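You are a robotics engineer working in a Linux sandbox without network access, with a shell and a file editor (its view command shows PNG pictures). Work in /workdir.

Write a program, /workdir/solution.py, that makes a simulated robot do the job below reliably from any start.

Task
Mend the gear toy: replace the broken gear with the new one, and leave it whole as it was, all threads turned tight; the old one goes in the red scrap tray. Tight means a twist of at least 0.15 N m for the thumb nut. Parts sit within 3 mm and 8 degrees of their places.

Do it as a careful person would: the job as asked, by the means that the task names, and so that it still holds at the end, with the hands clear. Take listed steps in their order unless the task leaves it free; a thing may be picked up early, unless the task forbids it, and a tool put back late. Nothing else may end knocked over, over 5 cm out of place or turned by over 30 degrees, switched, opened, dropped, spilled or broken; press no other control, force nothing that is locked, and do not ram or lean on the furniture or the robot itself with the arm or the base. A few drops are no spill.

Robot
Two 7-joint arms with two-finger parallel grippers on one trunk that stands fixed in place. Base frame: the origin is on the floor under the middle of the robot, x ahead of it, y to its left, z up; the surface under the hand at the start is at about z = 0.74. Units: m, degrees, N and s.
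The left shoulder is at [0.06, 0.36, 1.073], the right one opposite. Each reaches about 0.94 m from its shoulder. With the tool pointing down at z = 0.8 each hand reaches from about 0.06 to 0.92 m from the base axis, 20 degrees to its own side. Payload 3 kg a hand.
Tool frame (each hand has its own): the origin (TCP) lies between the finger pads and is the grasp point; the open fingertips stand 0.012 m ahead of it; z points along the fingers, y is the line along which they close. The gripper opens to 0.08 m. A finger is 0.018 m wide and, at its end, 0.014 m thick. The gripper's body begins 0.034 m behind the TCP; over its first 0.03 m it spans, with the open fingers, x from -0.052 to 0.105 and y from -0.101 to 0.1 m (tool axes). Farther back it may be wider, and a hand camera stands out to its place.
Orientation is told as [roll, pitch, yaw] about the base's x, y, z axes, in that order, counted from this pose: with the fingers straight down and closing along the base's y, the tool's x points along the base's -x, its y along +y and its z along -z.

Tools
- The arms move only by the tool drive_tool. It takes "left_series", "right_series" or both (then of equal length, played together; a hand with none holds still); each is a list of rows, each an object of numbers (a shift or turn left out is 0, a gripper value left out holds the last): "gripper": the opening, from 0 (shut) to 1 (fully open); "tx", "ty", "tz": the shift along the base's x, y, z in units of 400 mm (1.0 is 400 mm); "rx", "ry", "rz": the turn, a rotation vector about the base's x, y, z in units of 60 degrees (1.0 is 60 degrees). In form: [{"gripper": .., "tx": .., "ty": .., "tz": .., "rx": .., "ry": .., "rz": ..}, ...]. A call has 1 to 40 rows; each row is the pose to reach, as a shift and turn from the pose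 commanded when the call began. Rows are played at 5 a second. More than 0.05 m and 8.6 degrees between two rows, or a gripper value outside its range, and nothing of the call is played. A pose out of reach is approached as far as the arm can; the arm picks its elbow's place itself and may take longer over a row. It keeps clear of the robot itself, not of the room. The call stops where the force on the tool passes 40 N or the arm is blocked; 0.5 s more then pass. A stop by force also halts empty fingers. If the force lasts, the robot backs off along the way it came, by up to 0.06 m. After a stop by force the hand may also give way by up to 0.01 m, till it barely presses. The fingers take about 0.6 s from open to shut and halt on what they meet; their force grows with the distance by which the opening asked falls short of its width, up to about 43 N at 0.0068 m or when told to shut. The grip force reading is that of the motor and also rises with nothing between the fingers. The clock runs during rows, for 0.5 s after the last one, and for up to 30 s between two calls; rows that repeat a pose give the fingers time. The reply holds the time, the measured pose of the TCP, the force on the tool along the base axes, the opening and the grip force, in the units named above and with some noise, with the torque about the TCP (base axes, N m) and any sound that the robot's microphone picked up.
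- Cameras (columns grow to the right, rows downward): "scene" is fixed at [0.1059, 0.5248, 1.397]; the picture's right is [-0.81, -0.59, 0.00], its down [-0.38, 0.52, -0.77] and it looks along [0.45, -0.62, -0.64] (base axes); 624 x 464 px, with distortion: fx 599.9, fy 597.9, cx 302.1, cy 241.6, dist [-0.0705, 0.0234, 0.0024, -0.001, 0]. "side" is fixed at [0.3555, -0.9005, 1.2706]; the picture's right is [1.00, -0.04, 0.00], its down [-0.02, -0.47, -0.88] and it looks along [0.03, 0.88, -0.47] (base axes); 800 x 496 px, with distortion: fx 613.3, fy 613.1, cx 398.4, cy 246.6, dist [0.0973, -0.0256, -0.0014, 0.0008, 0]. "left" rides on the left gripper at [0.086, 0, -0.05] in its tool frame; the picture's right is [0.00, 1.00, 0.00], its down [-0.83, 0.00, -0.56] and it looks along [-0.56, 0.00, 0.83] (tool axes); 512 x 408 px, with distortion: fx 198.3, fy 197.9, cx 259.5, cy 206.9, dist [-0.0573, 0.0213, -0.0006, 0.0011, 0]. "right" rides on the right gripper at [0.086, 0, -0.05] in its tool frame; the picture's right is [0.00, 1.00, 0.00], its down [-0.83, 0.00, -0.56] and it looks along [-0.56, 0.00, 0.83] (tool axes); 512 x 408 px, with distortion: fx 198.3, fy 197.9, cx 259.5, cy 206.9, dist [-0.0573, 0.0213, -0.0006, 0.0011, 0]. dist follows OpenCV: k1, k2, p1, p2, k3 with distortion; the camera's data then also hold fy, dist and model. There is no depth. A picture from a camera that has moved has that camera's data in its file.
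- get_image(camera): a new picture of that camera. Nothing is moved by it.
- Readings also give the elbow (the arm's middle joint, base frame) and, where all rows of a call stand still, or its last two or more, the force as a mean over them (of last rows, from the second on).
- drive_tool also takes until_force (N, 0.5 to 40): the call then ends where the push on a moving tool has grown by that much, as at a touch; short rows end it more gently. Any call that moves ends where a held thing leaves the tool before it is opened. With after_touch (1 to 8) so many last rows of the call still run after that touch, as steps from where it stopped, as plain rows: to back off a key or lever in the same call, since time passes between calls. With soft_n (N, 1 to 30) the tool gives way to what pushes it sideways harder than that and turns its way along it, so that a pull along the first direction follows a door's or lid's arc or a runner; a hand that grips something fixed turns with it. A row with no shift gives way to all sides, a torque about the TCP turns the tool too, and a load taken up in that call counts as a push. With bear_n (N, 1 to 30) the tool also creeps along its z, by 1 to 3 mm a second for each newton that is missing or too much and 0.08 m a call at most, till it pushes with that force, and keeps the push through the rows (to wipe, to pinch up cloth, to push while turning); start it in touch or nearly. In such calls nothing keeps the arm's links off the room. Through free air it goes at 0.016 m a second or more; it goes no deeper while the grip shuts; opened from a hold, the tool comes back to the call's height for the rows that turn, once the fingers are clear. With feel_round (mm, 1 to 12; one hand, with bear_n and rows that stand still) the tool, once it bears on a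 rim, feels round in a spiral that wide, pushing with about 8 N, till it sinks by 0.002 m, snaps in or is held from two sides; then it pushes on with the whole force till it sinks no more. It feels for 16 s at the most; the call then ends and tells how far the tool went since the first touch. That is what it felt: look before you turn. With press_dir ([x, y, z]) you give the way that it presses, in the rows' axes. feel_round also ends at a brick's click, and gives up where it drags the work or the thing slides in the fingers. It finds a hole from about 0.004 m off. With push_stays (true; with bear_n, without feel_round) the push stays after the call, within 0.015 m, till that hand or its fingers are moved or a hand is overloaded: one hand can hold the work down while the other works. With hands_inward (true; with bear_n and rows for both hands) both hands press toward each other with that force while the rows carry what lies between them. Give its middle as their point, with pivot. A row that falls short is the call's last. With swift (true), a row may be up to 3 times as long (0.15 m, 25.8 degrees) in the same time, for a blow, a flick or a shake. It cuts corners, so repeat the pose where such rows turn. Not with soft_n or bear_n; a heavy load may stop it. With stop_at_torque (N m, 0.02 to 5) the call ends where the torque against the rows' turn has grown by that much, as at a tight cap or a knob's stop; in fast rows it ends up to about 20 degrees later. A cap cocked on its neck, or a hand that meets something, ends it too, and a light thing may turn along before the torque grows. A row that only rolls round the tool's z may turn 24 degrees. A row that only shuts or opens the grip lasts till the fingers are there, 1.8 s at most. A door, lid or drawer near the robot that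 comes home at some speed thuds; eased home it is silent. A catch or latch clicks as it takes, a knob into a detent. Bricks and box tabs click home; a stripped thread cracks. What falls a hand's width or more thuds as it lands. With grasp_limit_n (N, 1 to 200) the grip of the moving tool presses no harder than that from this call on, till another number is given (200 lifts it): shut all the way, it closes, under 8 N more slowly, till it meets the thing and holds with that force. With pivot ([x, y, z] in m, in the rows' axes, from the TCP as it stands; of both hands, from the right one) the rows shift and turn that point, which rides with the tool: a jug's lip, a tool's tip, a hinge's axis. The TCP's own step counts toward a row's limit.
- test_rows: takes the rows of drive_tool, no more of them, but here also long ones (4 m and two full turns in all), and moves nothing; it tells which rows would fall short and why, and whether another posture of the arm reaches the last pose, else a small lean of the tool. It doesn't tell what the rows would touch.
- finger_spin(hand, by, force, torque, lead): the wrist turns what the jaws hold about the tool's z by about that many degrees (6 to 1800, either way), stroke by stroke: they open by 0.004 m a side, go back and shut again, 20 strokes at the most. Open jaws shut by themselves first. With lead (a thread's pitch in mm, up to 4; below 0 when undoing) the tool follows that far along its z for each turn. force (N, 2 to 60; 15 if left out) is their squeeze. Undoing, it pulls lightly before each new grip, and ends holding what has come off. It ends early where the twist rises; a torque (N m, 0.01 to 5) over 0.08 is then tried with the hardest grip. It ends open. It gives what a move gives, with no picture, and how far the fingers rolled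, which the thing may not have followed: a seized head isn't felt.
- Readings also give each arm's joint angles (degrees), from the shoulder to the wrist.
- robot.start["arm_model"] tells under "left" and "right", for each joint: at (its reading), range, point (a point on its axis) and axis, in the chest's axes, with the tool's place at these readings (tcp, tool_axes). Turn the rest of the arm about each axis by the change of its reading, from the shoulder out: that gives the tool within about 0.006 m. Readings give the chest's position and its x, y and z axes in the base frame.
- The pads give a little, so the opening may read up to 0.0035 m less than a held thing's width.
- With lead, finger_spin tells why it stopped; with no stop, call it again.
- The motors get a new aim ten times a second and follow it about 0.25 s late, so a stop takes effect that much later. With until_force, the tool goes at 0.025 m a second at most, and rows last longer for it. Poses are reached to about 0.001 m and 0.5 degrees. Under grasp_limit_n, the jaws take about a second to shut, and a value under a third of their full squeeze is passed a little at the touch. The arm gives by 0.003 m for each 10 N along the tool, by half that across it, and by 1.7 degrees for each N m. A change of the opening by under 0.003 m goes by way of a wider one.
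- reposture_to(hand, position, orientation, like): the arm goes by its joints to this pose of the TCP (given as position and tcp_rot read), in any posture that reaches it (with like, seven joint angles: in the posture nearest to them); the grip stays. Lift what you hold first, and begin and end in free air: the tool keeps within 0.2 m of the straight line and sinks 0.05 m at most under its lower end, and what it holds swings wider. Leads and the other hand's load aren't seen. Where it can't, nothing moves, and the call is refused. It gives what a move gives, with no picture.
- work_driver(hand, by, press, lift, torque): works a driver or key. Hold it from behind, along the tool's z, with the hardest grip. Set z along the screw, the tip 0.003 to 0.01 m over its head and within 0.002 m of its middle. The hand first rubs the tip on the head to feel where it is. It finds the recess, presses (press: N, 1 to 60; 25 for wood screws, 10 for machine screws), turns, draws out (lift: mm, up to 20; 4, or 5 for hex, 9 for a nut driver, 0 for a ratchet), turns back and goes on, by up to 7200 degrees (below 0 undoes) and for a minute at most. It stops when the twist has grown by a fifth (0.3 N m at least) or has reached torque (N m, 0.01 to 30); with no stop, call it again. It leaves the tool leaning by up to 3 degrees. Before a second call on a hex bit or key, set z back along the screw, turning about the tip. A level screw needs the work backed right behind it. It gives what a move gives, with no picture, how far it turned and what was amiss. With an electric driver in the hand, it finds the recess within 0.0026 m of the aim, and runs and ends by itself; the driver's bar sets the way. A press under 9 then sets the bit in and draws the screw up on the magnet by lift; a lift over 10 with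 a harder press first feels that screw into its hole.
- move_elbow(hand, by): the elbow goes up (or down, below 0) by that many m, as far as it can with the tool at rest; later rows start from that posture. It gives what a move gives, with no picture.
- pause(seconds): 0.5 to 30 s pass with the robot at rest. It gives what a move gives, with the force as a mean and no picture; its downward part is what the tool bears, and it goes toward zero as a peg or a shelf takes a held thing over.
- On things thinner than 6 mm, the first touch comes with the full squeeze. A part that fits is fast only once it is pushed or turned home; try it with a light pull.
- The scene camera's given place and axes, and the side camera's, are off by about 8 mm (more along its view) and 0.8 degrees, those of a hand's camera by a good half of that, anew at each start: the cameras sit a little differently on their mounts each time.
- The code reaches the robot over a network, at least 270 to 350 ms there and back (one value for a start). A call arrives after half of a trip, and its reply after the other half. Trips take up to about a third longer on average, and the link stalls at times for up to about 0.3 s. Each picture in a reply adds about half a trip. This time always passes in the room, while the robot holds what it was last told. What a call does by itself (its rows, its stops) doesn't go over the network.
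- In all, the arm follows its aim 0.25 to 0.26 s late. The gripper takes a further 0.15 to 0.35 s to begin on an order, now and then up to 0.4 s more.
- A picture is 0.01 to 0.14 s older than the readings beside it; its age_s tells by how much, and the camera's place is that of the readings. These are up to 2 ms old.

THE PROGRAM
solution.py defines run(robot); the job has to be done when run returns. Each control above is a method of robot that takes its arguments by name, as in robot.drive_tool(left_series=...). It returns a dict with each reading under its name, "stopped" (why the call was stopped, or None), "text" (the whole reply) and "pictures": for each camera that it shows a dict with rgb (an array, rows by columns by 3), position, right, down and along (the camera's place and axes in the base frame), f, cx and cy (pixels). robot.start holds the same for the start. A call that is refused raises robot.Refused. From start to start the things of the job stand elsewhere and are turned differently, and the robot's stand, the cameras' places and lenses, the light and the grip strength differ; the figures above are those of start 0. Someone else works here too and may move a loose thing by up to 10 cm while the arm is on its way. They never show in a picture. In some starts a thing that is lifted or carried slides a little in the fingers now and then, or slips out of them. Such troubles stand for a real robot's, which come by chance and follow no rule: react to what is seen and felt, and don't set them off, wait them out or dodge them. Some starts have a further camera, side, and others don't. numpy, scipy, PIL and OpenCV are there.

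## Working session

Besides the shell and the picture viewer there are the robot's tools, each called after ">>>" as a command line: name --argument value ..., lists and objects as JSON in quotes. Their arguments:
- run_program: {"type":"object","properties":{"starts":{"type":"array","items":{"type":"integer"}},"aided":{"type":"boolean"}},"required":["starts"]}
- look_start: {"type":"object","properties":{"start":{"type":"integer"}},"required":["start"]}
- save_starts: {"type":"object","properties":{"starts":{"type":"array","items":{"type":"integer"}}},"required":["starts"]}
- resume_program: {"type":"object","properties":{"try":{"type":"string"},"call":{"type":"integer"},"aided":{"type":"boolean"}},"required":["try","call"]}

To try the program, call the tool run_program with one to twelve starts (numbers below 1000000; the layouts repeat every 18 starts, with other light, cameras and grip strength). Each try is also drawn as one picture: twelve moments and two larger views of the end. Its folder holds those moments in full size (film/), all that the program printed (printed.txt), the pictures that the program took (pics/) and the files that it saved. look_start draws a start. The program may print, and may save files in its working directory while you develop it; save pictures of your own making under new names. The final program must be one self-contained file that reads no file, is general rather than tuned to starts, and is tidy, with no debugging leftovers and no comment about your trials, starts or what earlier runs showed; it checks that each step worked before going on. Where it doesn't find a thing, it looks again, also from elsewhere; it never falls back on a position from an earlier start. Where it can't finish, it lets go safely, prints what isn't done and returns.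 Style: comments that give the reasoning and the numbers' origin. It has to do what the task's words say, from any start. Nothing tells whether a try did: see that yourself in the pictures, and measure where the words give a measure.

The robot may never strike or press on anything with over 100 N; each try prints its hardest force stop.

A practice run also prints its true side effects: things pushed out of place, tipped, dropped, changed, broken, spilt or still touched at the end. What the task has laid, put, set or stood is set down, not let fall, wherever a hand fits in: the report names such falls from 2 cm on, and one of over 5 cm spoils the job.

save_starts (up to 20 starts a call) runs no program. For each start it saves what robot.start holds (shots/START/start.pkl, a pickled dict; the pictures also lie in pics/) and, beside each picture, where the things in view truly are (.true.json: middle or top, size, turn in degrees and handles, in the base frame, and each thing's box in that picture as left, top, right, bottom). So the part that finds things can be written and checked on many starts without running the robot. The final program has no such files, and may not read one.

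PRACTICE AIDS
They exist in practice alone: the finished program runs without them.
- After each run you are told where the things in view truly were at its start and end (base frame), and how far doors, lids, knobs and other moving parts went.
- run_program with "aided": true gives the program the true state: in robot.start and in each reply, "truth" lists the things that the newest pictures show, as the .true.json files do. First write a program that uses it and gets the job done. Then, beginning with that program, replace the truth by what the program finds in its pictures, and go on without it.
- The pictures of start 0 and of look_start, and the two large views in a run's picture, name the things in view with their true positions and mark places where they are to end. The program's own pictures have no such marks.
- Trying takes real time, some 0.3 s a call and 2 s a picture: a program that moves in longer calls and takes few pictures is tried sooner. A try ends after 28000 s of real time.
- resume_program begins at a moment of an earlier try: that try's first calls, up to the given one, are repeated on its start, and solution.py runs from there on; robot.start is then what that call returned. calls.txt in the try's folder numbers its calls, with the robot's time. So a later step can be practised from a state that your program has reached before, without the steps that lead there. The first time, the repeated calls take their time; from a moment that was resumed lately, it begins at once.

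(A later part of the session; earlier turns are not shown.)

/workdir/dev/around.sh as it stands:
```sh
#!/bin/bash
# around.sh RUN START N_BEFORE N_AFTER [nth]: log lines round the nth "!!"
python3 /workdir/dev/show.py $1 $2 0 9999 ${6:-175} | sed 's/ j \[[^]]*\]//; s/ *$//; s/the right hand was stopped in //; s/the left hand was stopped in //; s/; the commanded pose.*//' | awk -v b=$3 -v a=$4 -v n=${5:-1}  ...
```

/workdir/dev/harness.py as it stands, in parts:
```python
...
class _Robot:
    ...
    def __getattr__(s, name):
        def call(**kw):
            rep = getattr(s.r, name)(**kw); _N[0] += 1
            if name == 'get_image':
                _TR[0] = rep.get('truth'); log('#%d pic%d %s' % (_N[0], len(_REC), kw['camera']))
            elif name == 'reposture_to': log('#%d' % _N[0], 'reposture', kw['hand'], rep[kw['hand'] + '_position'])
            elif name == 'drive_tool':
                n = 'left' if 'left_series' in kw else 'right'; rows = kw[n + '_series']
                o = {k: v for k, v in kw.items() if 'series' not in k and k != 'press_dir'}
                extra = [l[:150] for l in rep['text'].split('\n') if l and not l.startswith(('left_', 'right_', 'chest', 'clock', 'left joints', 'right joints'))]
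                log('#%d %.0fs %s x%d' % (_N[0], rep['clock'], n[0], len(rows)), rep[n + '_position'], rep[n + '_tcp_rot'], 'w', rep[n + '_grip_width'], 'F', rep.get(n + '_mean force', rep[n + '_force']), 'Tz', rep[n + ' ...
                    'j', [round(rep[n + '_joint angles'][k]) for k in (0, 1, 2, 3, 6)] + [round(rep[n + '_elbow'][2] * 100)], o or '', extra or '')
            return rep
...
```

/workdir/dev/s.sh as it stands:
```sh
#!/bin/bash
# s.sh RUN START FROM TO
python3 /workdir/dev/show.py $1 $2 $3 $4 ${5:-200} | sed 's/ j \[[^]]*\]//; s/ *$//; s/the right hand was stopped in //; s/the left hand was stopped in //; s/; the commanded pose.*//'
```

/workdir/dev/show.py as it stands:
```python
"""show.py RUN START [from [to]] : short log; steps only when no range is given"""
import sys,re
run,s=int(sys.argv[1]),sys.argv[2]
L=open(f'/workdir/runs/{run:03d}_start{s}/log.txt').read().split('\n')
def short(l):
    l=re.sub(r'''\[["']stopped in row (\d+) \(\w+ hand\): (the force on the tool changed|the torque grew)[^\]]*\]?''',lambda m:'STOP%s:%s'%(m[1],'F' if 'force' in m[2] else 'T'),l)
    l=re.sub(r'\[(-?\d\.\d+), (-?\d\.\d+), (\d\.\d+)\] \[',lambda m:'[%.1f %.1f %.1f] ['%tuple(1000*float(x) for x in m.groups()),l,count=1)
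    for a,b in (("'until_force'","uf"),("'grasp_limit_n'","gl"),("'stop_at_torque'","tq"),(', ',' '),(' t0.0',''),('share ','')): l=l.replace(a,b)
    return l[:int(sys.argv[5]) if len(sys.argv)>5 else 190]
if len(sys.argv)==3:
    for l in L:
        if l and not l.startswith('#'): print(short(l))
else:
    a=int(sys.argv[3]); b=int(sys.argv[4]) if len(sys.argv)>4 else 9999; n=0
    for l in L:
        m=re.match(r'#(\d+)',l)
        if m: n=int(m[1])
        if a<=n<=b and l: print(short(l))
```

```bash
cd /workdir; echo 51; dev/around.sh 42 51 9 22 1 165; echo 47;  dev/around.sh 42 47 12 1 1 165
```

```text
51
#254 609s l x3 [374.8 -6.6 826.2] [-0.2 0.7 -28.7] w 0.025 F [0.0 0.0 0.1] Tz -0.01 {uf: 6}
#255 610s l x2 [374.8 -5.5 823.4] [0.1 0.0 -28.2] w 0.025 F [-0.1 0.2 -0.7] Tz 0.0 {uf: 6}
#256 612s l x2 [376.4 -5.8 823.3] [-0.2 0.7 -28.7] w 0.025 F [0.0 0.7 0.4] Tz -0.01 {uf: 6}
#257 613s l x8 [377.1 -6.9 818.8] [-0.2 0.7 -28.7] w 0.025 F [0.6 -1.2 0.1] Tz -0.03 {uf: 3} STOP4:F
#258 623s l x5 [371.5 1.0 814.3] [-0.1 -0.1 -29.4] w 0.025 F [0.01 -0.19 7.22] Tz -0.01 {'bear_n': 8 'feel_round': 2.5} ['the left tool went s
#259 625s l x4 [371.7 1.5 814.3] [-0.1 0.0 -29.4] w 0.025 F [0.6 0.5 0.1] Tz 0.0 {uf: 3} STOP3:F
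#260 627s l x6 [371.7 1.5 815.1] [-0.2 0.2 47.4] w 0.0333 F [-0.4 0.1 0.3] Tz 0.01
#261 628s l x3 [373.6 -2.7 815.2] [-0.1 0.2 46.9] w 0.0333 F [0.1 0.0 -0.3] Tz 0.0 {uf: 6} STOP3:F
#262 630s l x3 [373.2 -2.1 845.8] [0.0 0.2 46.9] w 0.0333 F [-0.1 0.4 -0.3] Tz -0.02
!! Trying again: the left hand met something on its way down.
#263 631s l x3 [373.0 -1.6 879.4] [-0.1 0.2 46.9] w 0.0333 F [-0.4 0.0 0.6] Tz 0.01
#264 634s l x7 [374.9 -4.6 878.9] [-0.3 0.4 -90.8] w 0.0333 F [-0.6 -0.2 -0.1] Tz 0.0
#265 636s l x5 [375.8 -5.9 859.6] [0.2 0.2 -113.4] w 0.0333 F [-0.8 -0.1 0.3] Tz -0.01
#266 pic39 left
   measure toy True 0.35 0.35 0.35 0.07 (374.8 -86.8 749.0 y-88.7) change (-3.0 -3.3 0.0 y-0.4) TRUE [0.375 -0.083] y-89.0 t0 z[0.749 0.805]
#267 640s l x9 [372.6 -3.2 823.3] [-0.1 -0.3 -113.4] w 0.0333 F [-0.2 -0.6 -0.8] Tz 0.0 {uf: 6}
#268 641s l x2 [373.7 -2.7 818.4] [0.2 0.2 -113.9] w 0.0333 F [-0.2 0.3 0.2] Tz 0.04 {uf: 6}
#269 642s l x2 [372.7 -2.6 815.9] [-0.3 0.0 -113.5] w 0.0333 F [-0.5 -1.2 0.1] Tz 0.0 {uf: 6}
#270 643s l x2 [371.9 -3.1 814.9] [0.1 -0.2 -113.6] w 0.0333 F [0.3 0.7 0.4] Tz -0.02 {uf: 6}
#271 645s l x4 [373.6 -3.3 815.9] [-0.1 -0.1 -114.0] w 0.0333 F [0.1 0.8 0.1] Tz 0.03
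#272 646s l x2 [373.2 -2.3 813.0] [0.1 0.4 -113.5] w 0.0333 F [-0.4 0.7 0.3] Tz 0.0 {uf: 6}
#273 647s l x2 [371.8 -3.5 809.9] [-0.1 0.0 -113.4] w 0.0333 F [-0.2 -0.6 0.0] Tz 0.02 {uf: 6}
#274 648s l x2 [373.3 -3.4 811.1] [-0.1 -0.1 -114.0] w 0.0333 F [0.1 -0.5 0.8] Tz 0.05 {uf: 6}
#275 650s l x2 [372.9 -3.0 810.9] [-0.2 0.0 -113.9] w 0.025 F [-1.21 1.17 0.42] Tz 0.03 {gl: 200}
#276 651s l x2 [373.0 -3.1 810.9] [-0.2 0.0 -113.9] w 0.025 F [-4.0 3.9 12.9] Tz 0.0
#277 656s l x18 [374.3 -3.2 808.9] [0.0 -0.2 -60.7] w 0.025 F [1.0 -0.7 5.0] Tz -0.48
#278 658s l x1 [374.3 -3.2 808.9] [-0.1 -0.2 -60.6] w 0.0328 F [0.02 -0.16 0.05] Tz 0.0
#279 659s l x2 [371.3 -1.8 813.2] [-0.1 -0.2 -59.8] w 0.0328 F [-0.8 -0.1 -0.8] Tz -0.01
#280 662s l x10 [372.1 -2.1 816.4] [0.2 0.2 124.1] w 0.0328 F [0.1 -0.4 0.2] Tz 0.05
#281 666s l x14 [372.3 -2.3 816.5] [-0.1 0.2 46.9] w 0.0248 F [0.5 -2.4 0.8] Tz -0.02 {gl: 12}
#282 670s l x15 [371.9 -3.0 815.3] [0.0 0.2 124.0] w 0.0331 F [0.5 0.3 -0.5] Tz -0.01
#283 675s l x14 [371.6 -1.8 815.9] [0.2 0.2 46.3] w 0.025 F [-0.4 -0.3 -0.4] Tz -0.04 {gl: 12}
47
#290 728s r x2 [381.8 -344.8 840.1] [-0.4 -0.1 157.6] w 0.0249 F [-0.5 0.9 0.4] Tz 0.02  ['stops so far: 1 the hardest at 40 N']
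#291 729s r x3 [381.5 -344.2 831.6] [-0.5 -0.1 157.1] w 0.0249 F [0.4 0.1 -0.3] Tz -0.01 {uf: 6} ['stops so far: 1 the hardest at 40 N']
#292 730s r x2 [382.5 -345.5 826.9] [-0.5 -0.1 157.1] w 0.0249 F [0.6 0.1 0.0] Tz 0.01 {uf: 6} ['stops so far: 1 the hardest at 40 N']
#293 732s r x2 [381.6 -342.9 824.0] [0.0 -0.3 157.6] w 0.0249 F [-0.8 -0.3 -0.3] Tz 0.01 {uf: 6} ['stops so far: 1 the hardest at 40 N']
#294 733s r x2 [382.1 -345.3 824.0] [-0.5 -0.1 157.1] w 0.0249 F [-0.7 -0.4 0.6] Tz 0.02 {uf: 6} ['stops so far: 1 the hardest at 40 N']
#295 735s r x8 [383.5 -345.3 820.0] [-0.5 -0.1 157.1] w 0.0249 F [-0.1 0.5 0.4] Tz 0.02 {uf: 3} ['stops so far: 1 the hardest at 40 N' "sto
#296 742s r x5 [371.5 -350.2 806.5] [0.0 0.3 157.3] w 0.025 F [-1.75 -0.94 7.34] Tz -0.06 {'bear_n': 8 'feel_round': 2.5} ['the right tool
#297 743s r x4 [371.6 -350.2 806.4] [0.0 0.4 157.4] w 0.025 F [-1.6 -0.4 6.6] Tz 0.03 {uf: 3} ['stops so far: 2 the hardest at 42 N' "stopp
#298 746s r x4 [371.7 -349.7 814.8] [0.0 0.2 -172.0] w 0.0327 F [-0.2 1.2 0.1] Tz 0.0  ['stops so far: 2 the hardest at 42 N']
#299 748s r x4 [381.0 -344.7 815.7] [0.1 0.1 -171.6] w 0.0327 F [-0.9 -0.4 -0.9] Tz -0.02 {uf: 6} ['stops so far: 2 the hardest at 42 N']
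#300 749s r x2 [381.7 -344.2 815.6] [0.0 0.1 -171.2] w 0.0327 F [0.1 0.6 -0.2] Tz 0.0 {uf: 6} ['stops so far: 2 the hardest at 42 N']
#301 751s r x14 [381.8 -345.3 815.8] [0.0 0.1 157.4] w 0.007 F [-0.4 0.6 0.0] Tz 0.0 {gl: 12 tq: 0.07} ['stops so far: 2 the hardest at 42
!! Trying again: something slipped out of the right hand.
#302 753s r x1 [381.8 -345.8 815.6] [-0.1 0.1 157.5] w 0.0148 F [-0.03 0.03 0.15] Tz 0.03  ['stops so far: 2 the hardest at 42 N']
```

```bash
cd /workdir; sed -i "s/if l and not l.startswith(('left_'/if l and not l.startswith(('stops so far', 'left_'/; s/extra = \[l\[:150\]/extra = [l[:230]/" dev/harness.py; sed -i "s/^def short(l):/def short(l):\n    l=re.sub(r\"'stops so far: [^']*',? ?\",'',l).replace(' []','')/" dev/show.py; for s in 36 37 38 40 41 43 45 46 47 50 51 52; do grep -h "feel_round" runs/042_start$s/log.txt | sed "s/'stops so far[^']*',* *//" | sed 's/ j \[[^]]*\]//; s/{.*}//; s/\[[-0-9., ]*\] w / w /; s/the [a-z]* tool went since the first touch//' | cut -c1-220 | sed "s/^/$s /" | head -4; done; echo; dev/s.sh 42 51 249 253 200
```

```text
36 #239 593s r x5 [0.3971, -0.0664, 0.8027]  w 0.0535 F [-0.42, -0.38, 5.46] Tz -0.07  [': [0.0012, -0.0014, -0.0084]', 'stopped in row 5 (right hand): it sank and bears again, or is held from two sides; the commanded pose 
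36 #261 635s l x5 [0.4295, 0.0104, 0.8148]  w 0.0246 F [-0.65, 0.62, 5.94] Tz -0.04  [': [-0.0006, -0.0008, -0.005]', 'stopped in row 5 (left hand): it sank and bears again, or is held from two sides; the commanded pose is 
36 #354 877s l x5 [0.4306, 0.0282, 0.8117]  w 0.025 F [-0.13, -0.62, 7.61] Tz 0.01  ['left hand out of reach, approached as far as the arm can: row 5 (row 5: joint 1, 7 at its end (1 is at the shoulder); short by 0.0 m and 
36 #462 1139s l x5 [0.4378, 0.0409, 0.8159]  w 0.0249 F [-2.13, 0.38, 1.39] Tz -0.05  ['left hand out of reach, approached as far as the arm can: row 5 (row 5: joint 1, 7 at its end (1 is at the shoulder); short by 0.0 m an
37 #277 652s r x5 [0.6266, -0.0528, 0.8142]  w 0.025 F [-0.06, 0.12, 7.19] Tz 0.0  [': [-0.0003, 0.0001, -0.0002]', 'stopped in row 5 (right hand): it sank and bears again, or is held from two sides; the commanded pose is n
38 #296 726s r x5 [0.408, -0.2315, 0.8142]  w 0.0251 F [-1.22, -0.21, 7.49] Tz -0.01  [': [-0.0015, -0.0005, 0.0001]', 'stopped in row 5 (right hand): the force on the tool passed its limit at 40 N (the readings are from af
40 #215 526s r x5 [0.4573, -0.0543, 0.7884]  w 0.0162 F [-1.7, -0.26, 3.77] Tz -0.01  [': [-0.0002, -0.0007, -0.0153]', 'stopped in row 5 (right hand): it sank and bears again, or is held from two sides; the commanded pose 
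40 #307 741s r x5 [0.4898, -0.1307, 0.8142]  w 0.0254 F [-0.49, -0.33, 7.23] Tz -0.01  [': [0.0002, -0.0024, 0.0]', 'stopped in row 5 (right hand): it sank and bears again, or is held from two sides; the commanded pose is n
41 #301 734s r x5 [0.4556, -0.1342, 0.8145]  w 0.025 F [0.17, -0.25, 7.46] Tz 0.01  [': [-0.0006, -0.0019, -0.0008]', 'stopped in row 5 (right hand): it sank and bears again, or is held from two sides; the commanded pose is
43 #227 586s r x5 [0.3934, -0.0717, 0.8033]  w 0.0535 F [-0.64, 0.56, 6.35] Tz -0.02  [': [-0.0009, -0.0013, 0.0]', 'stopped in row 5 (right hand): it sank and bears again, or is held from two sides; the commanded pose is n
43 #295 751s l x5 [0.4146, -0.1513, 0.8141]  w 0.0253 F [0.52, 0.82, 7.17] Tz 0.05  [': [0.0003, -0.0019, -0.0044]', 'stopped in row 5 (left hand): it sank and bears again, or is held from two sides; the commanded pose is n
45 #245 579s r x5 [0.4455, -0.147, 0.8139]  w 0.0253 F [-0.2, 0.4, 7.36] Tz -0.05  [': [-0.0032, 0.0001, -0.0045]', 'stopped in row 5 (right hand): it sank and bears again, or is held from two sides; the commanded pose is n
46 #239 603s r x5 [0.4323, -0.0657, 0.7882]  w 0.0163 F [-1.13, -0.73, 6.17] Tz 0.02  [': [0.0003, -0.0018, 0.0]', 'stopped in row 5 (right hand): it sank and bears again, or is held from two sides; the commanded pose is no
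46 #258 643s r x5 [0.4318, -0.0667, 0.8031]  w 0.0535 F [-0.97, 0.11, 6.46] Tz -0.02  [': [-0.0008, -0.0009, -0.0062]', 'stopped in row 5 (right hand): it sank and bears again, or is held from two sides; the commanded pose 
46 #281 689s l x5 [0.4962, -0.0134, 0.8152]  w 0.0249 F [-1.0, 1.27, 6.92] Tz 0.02  [': [-0.0035, -0.0003, -0.0051]', 'stopped in row 5 (left hand): it sank and bears again, or is held from two sides; the commanded pose is 
47 #251 614s r x5 [0.3588, -0.1794, 0.8148]  w 0.0253 F [-0.79, -0.24, 7.24] Tz -0.01  [': [-0.0014, 0.0009, -0.0054]', 'stopped in row 5 (right hand): it sank and bears again, or is held from two sides; the commanded pose 
47 #296 742s r x5 [0.3715, -0.3502, 0.8065]  w 0.025 F [-1.75, -0.94, 7.34] Tz -0.06  [': [-0.0126, -0.005, -0.0133]', 'stopped in row 5 (right hand): the force on the tool passed its limit at 42 N (the readings are from af
50 #241 586s r x5 [0.389, -0.1817, 0.8034]  w 0.0537 F [-0.44, 0.43, 6.66] Tz -0.05  [': [-0.0004, 0.0016, -0.0063]', 'stopped in row 5 (right hand): it sank and bears again, or is held from two sides; the commanded pose is
50 #312 763s r x5 [0.3945, -0.2728, 0.8146]  w 0.0254 F [-1.63, -1.5, 7.68] Tz 0.0  [': [-0.0061, -0.0056, -0.001]']
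50 #375 928s r x5 [0.3582, -0.2341, 0.8136]  w 0.0248 F [-1.64, -0.67, 8.2] Tz 0.01  [': [-0.0123, -0.0034, -0.0061]']
50 #433 1072s r x5 [0.3508, -0.2432, 0.8141]  w 0.0248 F [-1.44, -0.23, 7.53] Tz -0.05  [': [0.0001, -0.0001, -0.0008]', 'stopped in row 5 (right hand): the force on the tool passed its limit at 40 N (the readings are from 
51 #234 571s r x5 [0.378, -0.0899, 0.8033]  w 0.0537 F [0.9, -0.29, 6.47] Tz 0.03  [': [-0.0016, -0.0005, -0.0057]', 'stopped in row 5 (right hand): it sank and bears again, or is held from two sides; the commanded pose is 
51 #258 623s l x5 [0.3715, 0.001, 0.8143]  w 0.025 F [0.01, -0.19, 7.22] Tz -0.01  [': [-0.0047, 0.0071, -0.0003]']
52 #255 624s l x5 [0.4584, 0.1054, 0.8141]  w 0.0255 F [-0.31, 0.58, 7.35] Tz -0.02  [': [-0.0011, 0.0002, 0.0]', 'stopped in row 5 (left hand): it sank and bears again, or is held from two sides; the commanded pose is now 

#249 602s l x15 [383.3 69.6 844.6] [0.0 0.1 -43.3] w 0.025 F [0.6 0.2 -0.2] Tz -0.03
#250 604s l x7 [376.5 -5.6 845.1] [0.1 0.0 -28.8] w 0.025 F [-0.8 -0.2 -0.4] Tz 0.02
#251 pic38 left
   hold thumb nut 0.84 in tool [ 0.  -0.  14.4] was [ 0.6  0.  15.1] turned [-0.  -0.4 -0. ] (376.5 -5.6 830.7 y1.5 t0.4) TRUE [0.377 -0.005] y147.0 t0 z[0.83 0.844]
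   measure toy True 0.65 (378.2 -89.8 749.0 y-88.3) change (-0.4 0.6 0.0 y0.4) TRUE [0.378 -0.09] y-89.0 t0 z[0.749 0.805]
#252 606s l x2 [376.0 -6.0 839.0] [-0.3 0.2 -28.7] w 0.025 F [0.1 -0.5 0.5] Tz -0.02
#253 608s l x3 [376.6 -5.3 831.7] [0.3 0.5 -28.7] w 0.025 F [-0.3 -0.8 -0.6] Tz 0.0 {uf: 6}
```

```bash
cd /workdir; dev/around.sh 42 51 7 26 2 150 | grep -v "x2 .*uf: 6}$"; echo 36; python3 dev/show.py 42 36 | awk '/^== 9/{p=1} p' | grep -v "grip\|hold" | cut -c1-150 | head -24
```

```text
#281 666s l x14 [372.3 -2.3 816.5] [-0.1 0.2 46.9] w 0.0248 F [0.5 -2.4 0.8] Tz -0.02 {gl: 12}
#282 670s l x15 [371.9 -3.0 815.3] [0.0 0.2 124.0] w 0.0331 F [0.5 0.3 -0.5] Tz -0.01
#283 675s l x14 [371.6 -1.8 815.9] [0.2 0.2 46.3] w 0.025 F [-0.4 -0.3 -0.4] Tz -0.04 {gl: 12}
#284 679s l x14 [371.8 -1.8 815.7] [0.0 0.1 124.4] w 0.0332 F [0.3 0.0 0.7] Tz 0.0
#287 685s l x14 [373.1 -3.5 816.1] [-0.1 -0.4 -105.0] w 0.0168 F [0.2 0.1 -0.9] Tz -0.02 {gl: 12} ['stopped in row 8 (left han
!! Trying again: something slipped out of the left hand.
#288 686s l x1 [372.8 -2.8 816.0] [0.0 -0.4 -104.7] w 0.0246 F [0.15 0.12 0.17] Tz -0.01
#289 688s l x5 [372.6 -2.2 878.9] [0.0 -0.4 -104.7] w 0.0246 F [0.7 0.2 0.1] Tz 0.01
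#290 690s l x5 [373.2 -3.6 859.4] [-0.5 -0.1 -113.7] w 0.0325 F [0.7 -0.9 0.1] Tz 0.01
#291 pic40 left
   measure toy True 0.05 0.50 0.50 0.17 (399.7 -103.5 749.0 y-68.8) change (17.3 24.5 0.0 y19.8) TRUE [0.4 -0.103] y-69.0 t0 z[0.749 0.805]
#292 693s l x5 [369.0 -25.5 861.2] [0.4 0.2 -93.6] w 0.0325 F [-0.4 -0.2 -0.8] Tz -0.03
#293 pic41 left
   measure toy True 0.43 0.43 0.43 0.17 (399.6 -103.3 749.0 y-68.6) change (-0.2 0.0 0.0 y0.2) TRUE [0.4 -0.103] y-69.0 t0 z[0.749 0.805]
#294 697s l x9 [369.2 -24.1 823.9] [0.0 -0.2 -93.6] w 0.0325 F [0.0 0.6 -0.2] Tz 0.02 {uf: 6}
#295 699s l x3 [369.5 -25.3 818.7] [0.0 -0.2 -93.7] w 0.0325 F [-0.2 0.0 0.4] Tz 0.04 {uf: 6}
#298 703s l x4 [368.4 -24.9 816.0] [-0.3 0.2 -93.2] w 0.0325 F [0.2 -0.5 -0.8] Tz -0.01
#302 708s l x2 [368.9 -24.9 811.2] [0.3 0.1 -93.7] w 0.0251 F [0.24 -0.3 0.13] Tz -0.03 {gl: 200}
#303 709s l x2 [368.9 -25.0 811.2] [0.3 0.1 -93.7] w 0.0251 F [-1.8 3.6 12.6] Tz -0.01
#304 714s l x18 [369.9 -25.9 808.7] [0.0 0.2 -40.5] w 0.0244 F [-0.3 -0.3 6.5] Tz -0.46
#305 716s l x1 [369.9 -25.9 808.7] [0.2 0.3 -40.5] w 0.0333 F [0.13 -0.09 0.08] Tz 0.0
#306 717s l x2 [368.5 -24.1 812.3] [0.1 -0.2 -39.5] w 0.0333 F [0.6 -0.1 0.4] Tz -0.01
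#307 720s l x11 [368.4 -24.7 816.3] [-0.1 0.0 122.4] w 0.0333 F [-0.3 0.1 -0.1] Tz -0.01
#308 725s l x14 [368.4 -24.5 815.8] [-0.1 0.1 44.8] w 0.0253 F [-0.5 -0.8 -1.1] Tz 0.02 {gl: 12}
#309 729s l x15 [368.7 -24.3 815.9] [0.0 -0.1 122.3] w 0.0334 F [-0.3 0.4 -0.2] Tz -0.06
#310 732s l x14 [368.9 -23.7 816.3] [-0.3 -0.3 -32.7] w 0.0138 F [-0.2 2.5 -0.8] Tz 0.02 {gl: 12} ['stopped in row 12 (left ha
!! Trying again: something slipped out of the left hand.
36
== 9 screw a thumb nut tight call 243 real 1143 cpu 61
   measure thumb nut True 0.65 (387.6 161.5 749.0 y-144.0) change (-0.2 -0.1 0.0 y-0.0) TRUE [0.387 0.161] y173.0 t0 z[0.749 0.763]
   measure toy True 0.66 (397.1 -65.6 749.0 y-112.6) change (-1.2 0.2 0.0 y0.4) TRUE [0.396 -0.067] y-113.0 t0 z[0.749 0.805]
!! Trying again: the left hand met something on its way down.
   measure toy True 0.25 0.81 0.81 0.19 (397.6 -53.6 749.0 y-114.9) change (-11.3 -4.1 0.0 y-2.3) TRUE [0.398 -0.054] y-115.0 t0 z[0.749 0.805]
   measure toy True 0.63 (399.4 -53.9 749.0 y-114.4) change (-0.4 1.7 0.0 y0.5) TRUE [0.399 -0.054] y-115.0 t0 z[0.749 0.805]
!! Trying again: the left hand met something on its way down.
   measure toy True 0.08 0.86 0.86 0.07 (400.5 -38.6 749.0 y-116.2) change (-14.4 -5.3 0.0 y-1.8) TRUE [0.401 -0.039] y-116.0 t0 z[0.749 0.805]
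   measure toy True 0.74 (400.5 -38.4 749.0 y-116.2) change (-0.2 -0.1 0.0 y-0.0) TRUE [0.401 -0.039] y-116.0 t0 z[0.749 0.805]
   measure toy True 0.89 (402.0 -37.3 749.0 y-115.2) change (-1.6 0.9 0.0 y1.0) TRUE [0.402 -0.037] y-115.0 t0 z[0.749 0.805]
!! Trying again: something slipped out of the left hand.
   measure toy True 0.17 0.80 0.00 0.12 (406.3 -25.1 749.0 y-116.5) change (-12.9 -1.3 0.0 y-1.3) TRUE [0.406 -0.025] y-116.0 t0 z[0.749 0.805]
   measure toy True 0.46 0.46 0.45 0.00 (405.9 -25.1 749.0 y-116.6) change (0.1 -0.3 0.0 y-0.0) TRUE [0.406 -0.025] y-116.0 t0 z[0.749 0.805]
   measure toy True 0.89 (408.8 -25.0 749.0 y-116.2) change (-1.4 2.6 0.0 y0.4) TRUE [0.409 -0.025] y-116.0 t0 z[0.749 0.805]
!! Trying again: something slipped out of the left hand.
   measure toy True 0.79 0.79 0.00 0.03 (411.5 -16.0 749.0 y-117.6) change (-9.3 -1.6 0.0 y-1.5) TRUE [0.412 -0.016] y-118.0 t0 z[0.749 0.805]
   measure toy True 0.89 (413.0 -16.1 749.0 y-116.7) change (-0.6 1.4 0.0 y1.0) TRUE [0.413 -0.016] y-117.0 t0 z[0.749 0.805]
!! Trying again: the left hand met something on its way down.
   measure toy True 0.67 0.67 0.00 0.00 (414.7 -6.1 749.0 y-117.7) change (-9.7 -3.0 0.0 y-1.0) TRUE [0.415 -0.006] y-118.0 t0 z[0.749 0.805]
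   measure toy True 0.73 (415.5 -6.5 749.0 y-116.2) change (-0.1 0.9 0.0 y1.5) TRUE [0.416 -0.007] y-117.0 t0 z[0.749 0.805]
!! Trying again: the left hand met something on its way down.
   measure toy True 0.74 0.13 0.00 0.00 (417.9 4.0 749.0 y-117.3) change (-10.5 -2.5 0.0 y-1.1) TRUE [0.418 0.004] y-117.0 t0 z[0.749 0.805]
   measure toy True 0.89 (418.5 3.6 749.0 y-116.4) change (0.1 0.8 0.0 y0.9) TRUE [0.418 0.004] y-116.0 t0 z[0.749 0.805]
!! Trying again: the left hand met something on its way down.
```

```bash
cd /workdir; wc -l dev/src/*; cat dev/src/p7_job.py
```

```text
  101 dev/src/p1_geometry.py
  103 dev/src/p2_shapes.py
  382 dev/src/p3_vision.py
  217 dev/src/p4_hand.py
  167 dev/src/p5_room.py
  518 dev/src/p6_bench.py
  356 dev/src/p7_job.py
 1844 total
# ---------------------------------------------------------------------------
# The job. Each step goes on from wherever its part is, so it can be tried again.
# ---------------------------------------------------------------------------

TRIES = 8
DOWN = [0, 0, -1]
PITCH = 1 * MM  # of the M6 studs
THREAD = 6 * MM  # a nut has six turns to run from the thread's start to the cover
STROKE = 2 * Hand.WRIST_ROOM
CLIMB = PITCH * STROKE / 360
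NUT_OPENING = 0.033  # wider fingers would catch on the cover's ribs as the wrist turns back


class Job(Bench):
    def steps(self):
        """What there is to do, in the order of the leaflet: first backwards, then forwards."""
        steps = [("find the things", self.survey)]
        steps += [(f"pull off the {part.name}", self.pull_off, part)
                  for part in (self.flower, self.crank)]
        steps += [("unscrew a thumb nut", self.unscrew, nut) for nut in self.nuts[::-1]]
        steps += [("lift off the cover", self.uncover),
                  ("put the broken gear in the tray", self.scrap),
                  ("fit the new gear", self.fit_gear),
                  ("put the cover back", self.fit_cover)]
        steps += [("screw a thumb nut tight", self.screw_on, nut) for nut in self.nuts]
        steps += [(f"push the {part.name} home", self.push_on, part)
                  for part in (self.crank, self.flower)]
        return steps + [("look the toy over", self.look_over)]

    def attempt(self, step, *arguments):
        """Do a step; after a trouble, lift the hands, look for what is missing and try again."""
        for tries in range(1, TRIES + 1):
            try:
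                if tries > 1:
                    self.clear_hands()
                while self.lost:
                    self.find(self.lost[0])
                    del self.lost[0]
                return step(*arguments)
            except Trouble as trouble:
                if tries == TRIES:
                    raise
                print(f"Trying again: {trouble}.")
                if isinstance(trouble, Missing) and trouble.thing not in self.lost:
                    self.lost.append(trouble.thing)

    def let_go(self):
        """Set down what the hands hold and move them clear."""
        self.clear_hands()
        for part in self.parts:
            if isinstance(part.carrier, Hand):
                self.park(part)
        self.withdraw()

    def withdraw(self):
        for hand in self.hands:
            hand.rise(max(0.98 - hand.pose[2, 3], 0), Hand.STEP)

    # Taking the toy apart

    def pulling(self, part):
        """For pulling off the crank or flower: the puller, and in the toy's frame both tools.

        Their catches hold more than the toy weighs, so the other hand presses on the other
        shaft, 84 mm away. The hands only fit side by side when they lean apart.
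        """
        end = np.sign(part.seat[0, 3])
        puller = self.hands[int(end * self.toy.pose[1, 0] < 0)]
        # The leaning fingertips bear on the crank's hub, or on the cover astride the bare shaft.
        height = 0.089 if part is self.flower else 0.060
        for lean in (32, 30, 28, 26):
            press = tool_pose((-end * 0.042, 0, height), 90 - 90 * end, lean)
            if np.isfinite(self.other(puller).strain(self.toy.pose @ press)):
                break
        yaw = 0 if part is self.crank else 180 - heading(part.seat)
        grip = part.seat @ part.grip_pose(yaw, 50 - lean)
        if part is self.flower:
            grip = raised(grip, 2.5 * MM)  # the leaning pads' corners have to clear the petals
        return puller, grip, press

    def pull_off(self, part):
        if part.carrier is self.toy:
            puller, _, press = self.pulling(part)
            holder = self.other(puller)
            opening = 0 if part is self.flower else 0.015
            self.come_to(holder, self.toy, tool_pose((press[0, 3], 0, 0.14), tool_yaw(press)), 0.08)
            press = self.toy.pose @ press
            self.travel(holder, raised(press, 0.04), opening)
            holder.approach(raised(press, 0.005))
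            if not holder.push_down(0.009, 3):
                raise Missing(self.toy)
            holder.drive([row()] * 5, bear_n=20, press_dir=DOWN, push_stays=True)

            self.travel(puller, raised(self.toy.pose @ self.pulling(part)[1], HOVER), part.opening,
                        beside=True)
            self.refine(puller.look(), self.toy, (2, 2, 0, 0, 0, 1))
            puller.approach(self.toy.pose @ self.pulling(part)[1])
            part.carrier, part.local = puller, self.take(puller, part, 200)
            if puller.rise(0.035, 0.005):
                part.carrier, part.local = self.toy, part.seat
                raise Trouble(f"the {part.name} doesn't come off")
            # The hands part before the holder rises, or they would come too near each other.
            puller.glide(shift(*self.toy.pose[:3, 0] * np.sign(part.seat[0, 3]) * 0.03) @ puller.pose)
            holder.glide(raised(backed(holder.pose, 0.04), 0.03))
        # The flower mustn't stand where the hands go next.
        tools = self.pulling(self.crank)[1:] if part is self.flower else ()
        self.park(part, [carried(self.toy.pose @ tool, hand_skin(36)) for tool in tools])

    def over_stud(self, nut):
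        """Where the TCP turns a nut. It grips a loose one fully, and a seated one by its top."""
        return carried(self.toy.pose @ nut.seat, (0, 0, nut.grip + THREAD))

    def across(self, hand, nut, off):
        """The tool's pose at a nut, closing this many degrees off the toy's width."""
        poses = [tool_pose(self.over_stud(nut), heading(self.toy.pose) + off + flip)
                 for flip in (0, 180)]
        return min(poses, key=lambda pose: abs(hand.wrist(pose)))

    def hand_at(self, nut):
        return min(self.hands, key=lambda hand: hand.strain(self.across(hand, nut, 0))
                   + apart(hand.pose, nut.pose))

    def wrench(self, hand, nut, angle, **options):
        """Turn a seated nut with the hardest grip; gives why the turn was stopped, or None.

        The fingers go 5 mm deeper for it, where they keep clear of the cover's ribs only across
        the toy. They also bear down, with about 12 N, or the toy would turn on the mat.
        """
        start = self.across(hand, nut, -np.sign(angle) * 25)
        hand.follow(hand.route(start, hand.pose[2, 3], 0), NUT_OPENING)
        hand.approach(raised(start, -0.005))
        self.take(hand, nut, 200)
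        hand.drive([row((0, 0, -0.0025)), row((0, 0, -0.005))])
        count = int(abs(angle) / 3)
        stopped = hand.drive([row(swing=(0, 0, angle * (k + 1) / count)) for k in range(count)],
                             **options)
        hand.drive([row(opening=NUT_OPENING)])
        hand.glide(tool_pose(place(start), tool_yaw(hand.pose)))
        return stopped

    def wind_back(self, hand, nut, way):
        """Open and turn the wrist to where a stroke begins; way is 1 to undo and -1 to do up."""
        point = self.over_stud(nut)
        start = tool_pose(point, hand.yaw_at(point, -way * hand.sign * Hand.WRIST_ROOM))
        angle = hand.sign * (hand.wrist(start) - hand.wrist(hand.pose))
        count = int(abs(angle) / Hand.ROLL) + 1
        step = (0, 0, point[2] - hand.pose[2, 3])
        if hand.drive([row(opening=NUT_OPENING), row(step)]
                      + [row(step, (0, 0, angle * (k + 1) / count)) for k in range(count)]):
            raise Trouble("a finger caught on the toy")
        if apart(hand.pose, start) > 1.2 * MM:
            hand.approach(start)

    def stroke(self, hand, nut, way, climb, **options):
        """Turn a nut as far as the wrist goes, with a light grip that can't drag the toy.

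        Gives how far along the thread that takes it, and why the turn was stopped, or None.
        """
        self.wind_back(hand, nut, way)
        before = hand.wrist(hand.pose)
        rows = [row((0, 0, climb * share), (0, 0, way * STROKE * share))
                for share in [k / 12 for k in range(1, 13)] + [1]]
        stopped = hand.drive([row(opening=0)] + rows, grasp_limit_n=12, **options)
        if abs(hand.width - nut.width) > 0.003:
            raise Trouble("the thumb nut isn't between the fingers")
        return PITCH * abs(hand.wrist(hand.pose) - before) / 360, stopped

    def run_off(self, nut):
        """Loosen a nut, turn it off its thread and lift it."""
        hand = self.hand_at(nut)
        hover = raised(self.across(hand, nut, -25), HOVER)
        self.come_to(hand, self.toy, inverse(self.toy.pose) @ hover, NUT_OPENING)
        hand.approach(self.across(hand, nut, -25))
        self.wrench(hand, nut, 54)
        travel = 0
        for _ in range(12):
            travel += self.stroke(hand, nut, 1, np.clip(THREAD - travel, 0, CLIMB))[0]
            if travel > THREAD + 0.2 * MM:
                # A light pull tells whether it is off the thread.
                rest = hand.pose
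                local = inverse(rest) @ raised(self.toy.pose @ nut.seat, THREAD)
                if not hand.rise(0.012, 0.002, until_force=2):
                    nut.carrier, nut.local = hand, shift(y=-local[1, 3]) @ local
                    return
                hand.glide(rest)
        raise Trouble("the thumb nut doesn't come off")

    def unscrew(self, nut):
        if nut.carrier is self.toy:
            self.run_off(nut)
        self.park(nut)

    def uncover(self):
        cover = self.cover
        if cover.carrier is self.toy:
            # It is too long to turn far, so the grip has to suit a place on the mat.
            cost, *choice = cheapest(
                (hand.strain(cover.pose @ grip) + self.effort(hand, hand.pose, cover.pose @ grip)
                 + self.parking(hand, cover, grip)[0], hand, grip)
                for hand in self.hands for grip in map(cover.grip_pose, cover.grip_turns)
                if np.isfinite(hand.strain(cover.pose @ grip)))
            if np.isinf(cost):
                raise Trouble("the cover can't be taken to a free place")
            self.lift(choice[0], cover, choice[1])
        self.park(cover)

    def scrap(self):
        gear = self.old_gear
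        inside = inverse(self.tray.pose) @ gear.pose
        if not isinstance(gear.carrier, Hand) and (np.abs(place(inside)) < [0.04, 0.03, 0.02]).all():
            gear.put(gear.pose, self.tray)
            return
        hand, target = self.pick_up_for(gear, [self.tray.pose @ level((0, 0, 0.004), angle)
                                               for angle in range(0, 360, 30)])
        inside = inverse(self.tray.pose) @ target
        self.come_to(hand, self.tray, raised(inside @ inverse(gear.local), HOVER))
        self.set_down(hand, gear, self.tray.pose @ inside, self.tray)

    # Putting it together

    def bring(self, part, angles=(0,), aside=0):
        """Hold a part over its seat, turned by the easiest of the angles; gives the hand.

        The hand looks at the toy from there, or from this far aside if the part is in the way.
        """
        hand, target = self.pick_up_for(part, [spun(self.toy.pose @ part.seat, angle)
                                               for angle in angles])
        part.seat, grip = inverse(self.toy.pose) @ target, inverse(part.local)
        hovers = [shift(y=side * aside) @ raised(part.seat @ grip, part.entry + 0.025)
                  for side in (-1, 1)]
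        obstacles = self.obstacles()
        hover = min(hovers, key=lambda pose: self.effort(hand, hand.pose, self.toy.pose @ pose)
                    + self.awkwardness(hand, self.toy.pose @ pose, part.opening, obstacles))
        return hand, self.come_to(hand, self.toy, hover)

    def gap(self, part):
        """How far a held part is above its seat."""
        return part.pose[2, 3] - (self.toy.pose @ part.seat)[2, 3]

    def lower_on(self, hand, part, force, rest=0):
        """Lower a part on its shafts until it is rest above its seat; feel round if it jams."""
        goal = self.toy.pose @ part.seat @ inverse(part.local)
        hand.glide(raised(goal, part.entry + 0.02))
        hand.approach(raised(goal, part.entry + 0.004))
        hand.push_down(self.gap(part) - rest + 0.004, force)
        for _ in range(2):
            if self.gap(part) < rest + 0.002:
                return
            if part is self.new_gear and self.gap(part) < 0.008:
                # It is on its pin, but tooth stands on tooth.
                hand.drive([row(swing=(0, 0, angle)) for angle in
                            (2, 4, 6, 8, 4, 0, -2, -4, -6, -8, -4, 0)], bear_n=5, press_dir=DOWN)
            else:
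                hand.drive([row()] * 5, bear_n=8, feel_round=2.5, press_dir=DOWN)
            hand.push_down(max(self.gap(part) - rest, 0) + 0.004, force)
        # A part that won't lift off again is on, and has only slid in the fingers.
        if self.gap(part) >= rest + 0.002 and not hand.rise(
                part.entry + 0.01 - self.gap(part), 0.003, until_force=3):
            self.park(part)
            raise Trouble(f"the {part.name} didn't go on")

    def leave(self, hand, part):
        """Let go of a seated part, and see where the toy is after that."""
        part.carrier, part.local = self.toy, part.seat
        hand.open(part.opening)
        hand.rise(HOVER)
        view = hand.look()
        self.measure(view, self.toy)
        return view

    def fit_gear(self):
        gear = self.new_gear
        if gear.carrier is self.toy:
            return  # a closer look has shown that it is in its place after all
        hand, view = self.bring(gear, np.arange(16) * 22.5)
        # Teeth mesh when 16 times its turn and 12 times a neighbour's add up to half a tooth.
        for small in self.small_gears:
            self.refine(view, small, (0.5, 0.5, 0, 0, 0, 10))
        phase = np.angle(sum(np.exp(1j * np.radians(180 - 12 * heading(small.local)))
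                             for small in self.small_gears), deg=True) / 16
        gear.seat = spun(gear.seat, wrap(phase - heading(gear.seat), 22.5))
        self.lower_on(hand, gear, 6)
        if not self.refine(self.leave(hand, gear), gear, (0.5, 0.5, 0, 0, 0, 10)):
            raise Missing(gear)
        # If it has turned its neighbours, the crank and the flower go on turned with them.
        turned = -16 / 12 * wrap(heading(gear.local) - heading(gear.seat))
        for part in (self.crank, self.flower):
            part.seat = spun(part.seat, turned)

    def fit_cover(self):
        hand, _ = self.bring(self.cover, aside=0.08)
        self.lower_on(hand, self.cover, 5)
        self.leave(hand, self.cover)

    def screw_on(self, nut):
        if nut.carrier is self.toy:
            self.run_off(nut)  # an earlier attempt has left it somewhere on its thread
        hand, _ = self.bring(nut, range(0, 360, 30))
        self.lower_on(hand, nut, 3, THREAD)
        nut.carrier, nut.local = self.toy, nut.seat
        left = THREAD
        for _ in range(13):
            # Running free, the nut takes about 0.01 N m.
            travel, stopped = self.stroke(hand, nut, -1, -np.clip(left, 0, CLIMB),
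                                          stop_at_torque=0.07)
            left -= travel
            if stopped and left < 1.5 * MM:
                hand.open(NUT_OPENING)
                # 0.15 N m is asked for; the fingers slip over the lobes from about 0.3.
                for torque in (0.25, 0.21):
                    if "torque" in (self.wrench(hand, nut, -72, stop_at_torque=torque) or ""):
                        hand.rise(HOVER)
                        return
        raise Trouble("the thumb nut doesn't get tight")

    def push_on(self, part):
        """Set the crank or flower lightly on its shaft, push it over its catch and tug at it."""
        if part.carrier is self.toy:
            hand, grip = self.best_grip(part)
            self.reach_for(hand, part, grip, 200)
        else:
            hand, _ = self.bring(part)
            hand.shut(200)
            self.lower_on(hand, part, 4, 0.004)
        part.carrier, part.local = self.toy, part.seat
        # The catch takes at about 10 N and has 1.3 mm of play; 2 N is half the toy's weight.
        for force in (18, 25):
            if hand.push_down(0.025, force) and hand.rise(0.005, 0.001, until_force=2):
                hand.push_down(0.01, 8)
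                self.leave(hand, part)
                return
        raise Trouble(f"the {part.name} isn't fast")

    def look_over(self):
        """See from above that the toy stands whole, and move the hands clear."""
        hand = self.nearest_hand(place(self.toy.pose))
        point = hand.within_reach(carried(self.toy.pose, (0, 0, 0.15)))
        above = tool_pose(point, hand.yaw_at(point, -Hand.WRIST_MIDDLE))
        self.come_to(hand, self.toy, inverse(self.toy.pose) @ above, 0.08)
        self.withdraw()


def run(robot):
    job = Job(robot)
    steps = job.steps()
    for index, (_, *step) in enumerate(steps):
        try:
            job.attempt(*step)
        except Exception as trouble:  # whatever it is, the hands mustn't stay on the toy
            print(f"Giving up: {trouble}. Not done: {'; '.join(step[0] for step in steps[index:])}.")
            try:
                job.let_go()
            except Trouble as further:
                print(f"The hands may not be clear: {further}.")
            return
    print("The toy is mended, and the broken gear is in the scrap tray.")
```

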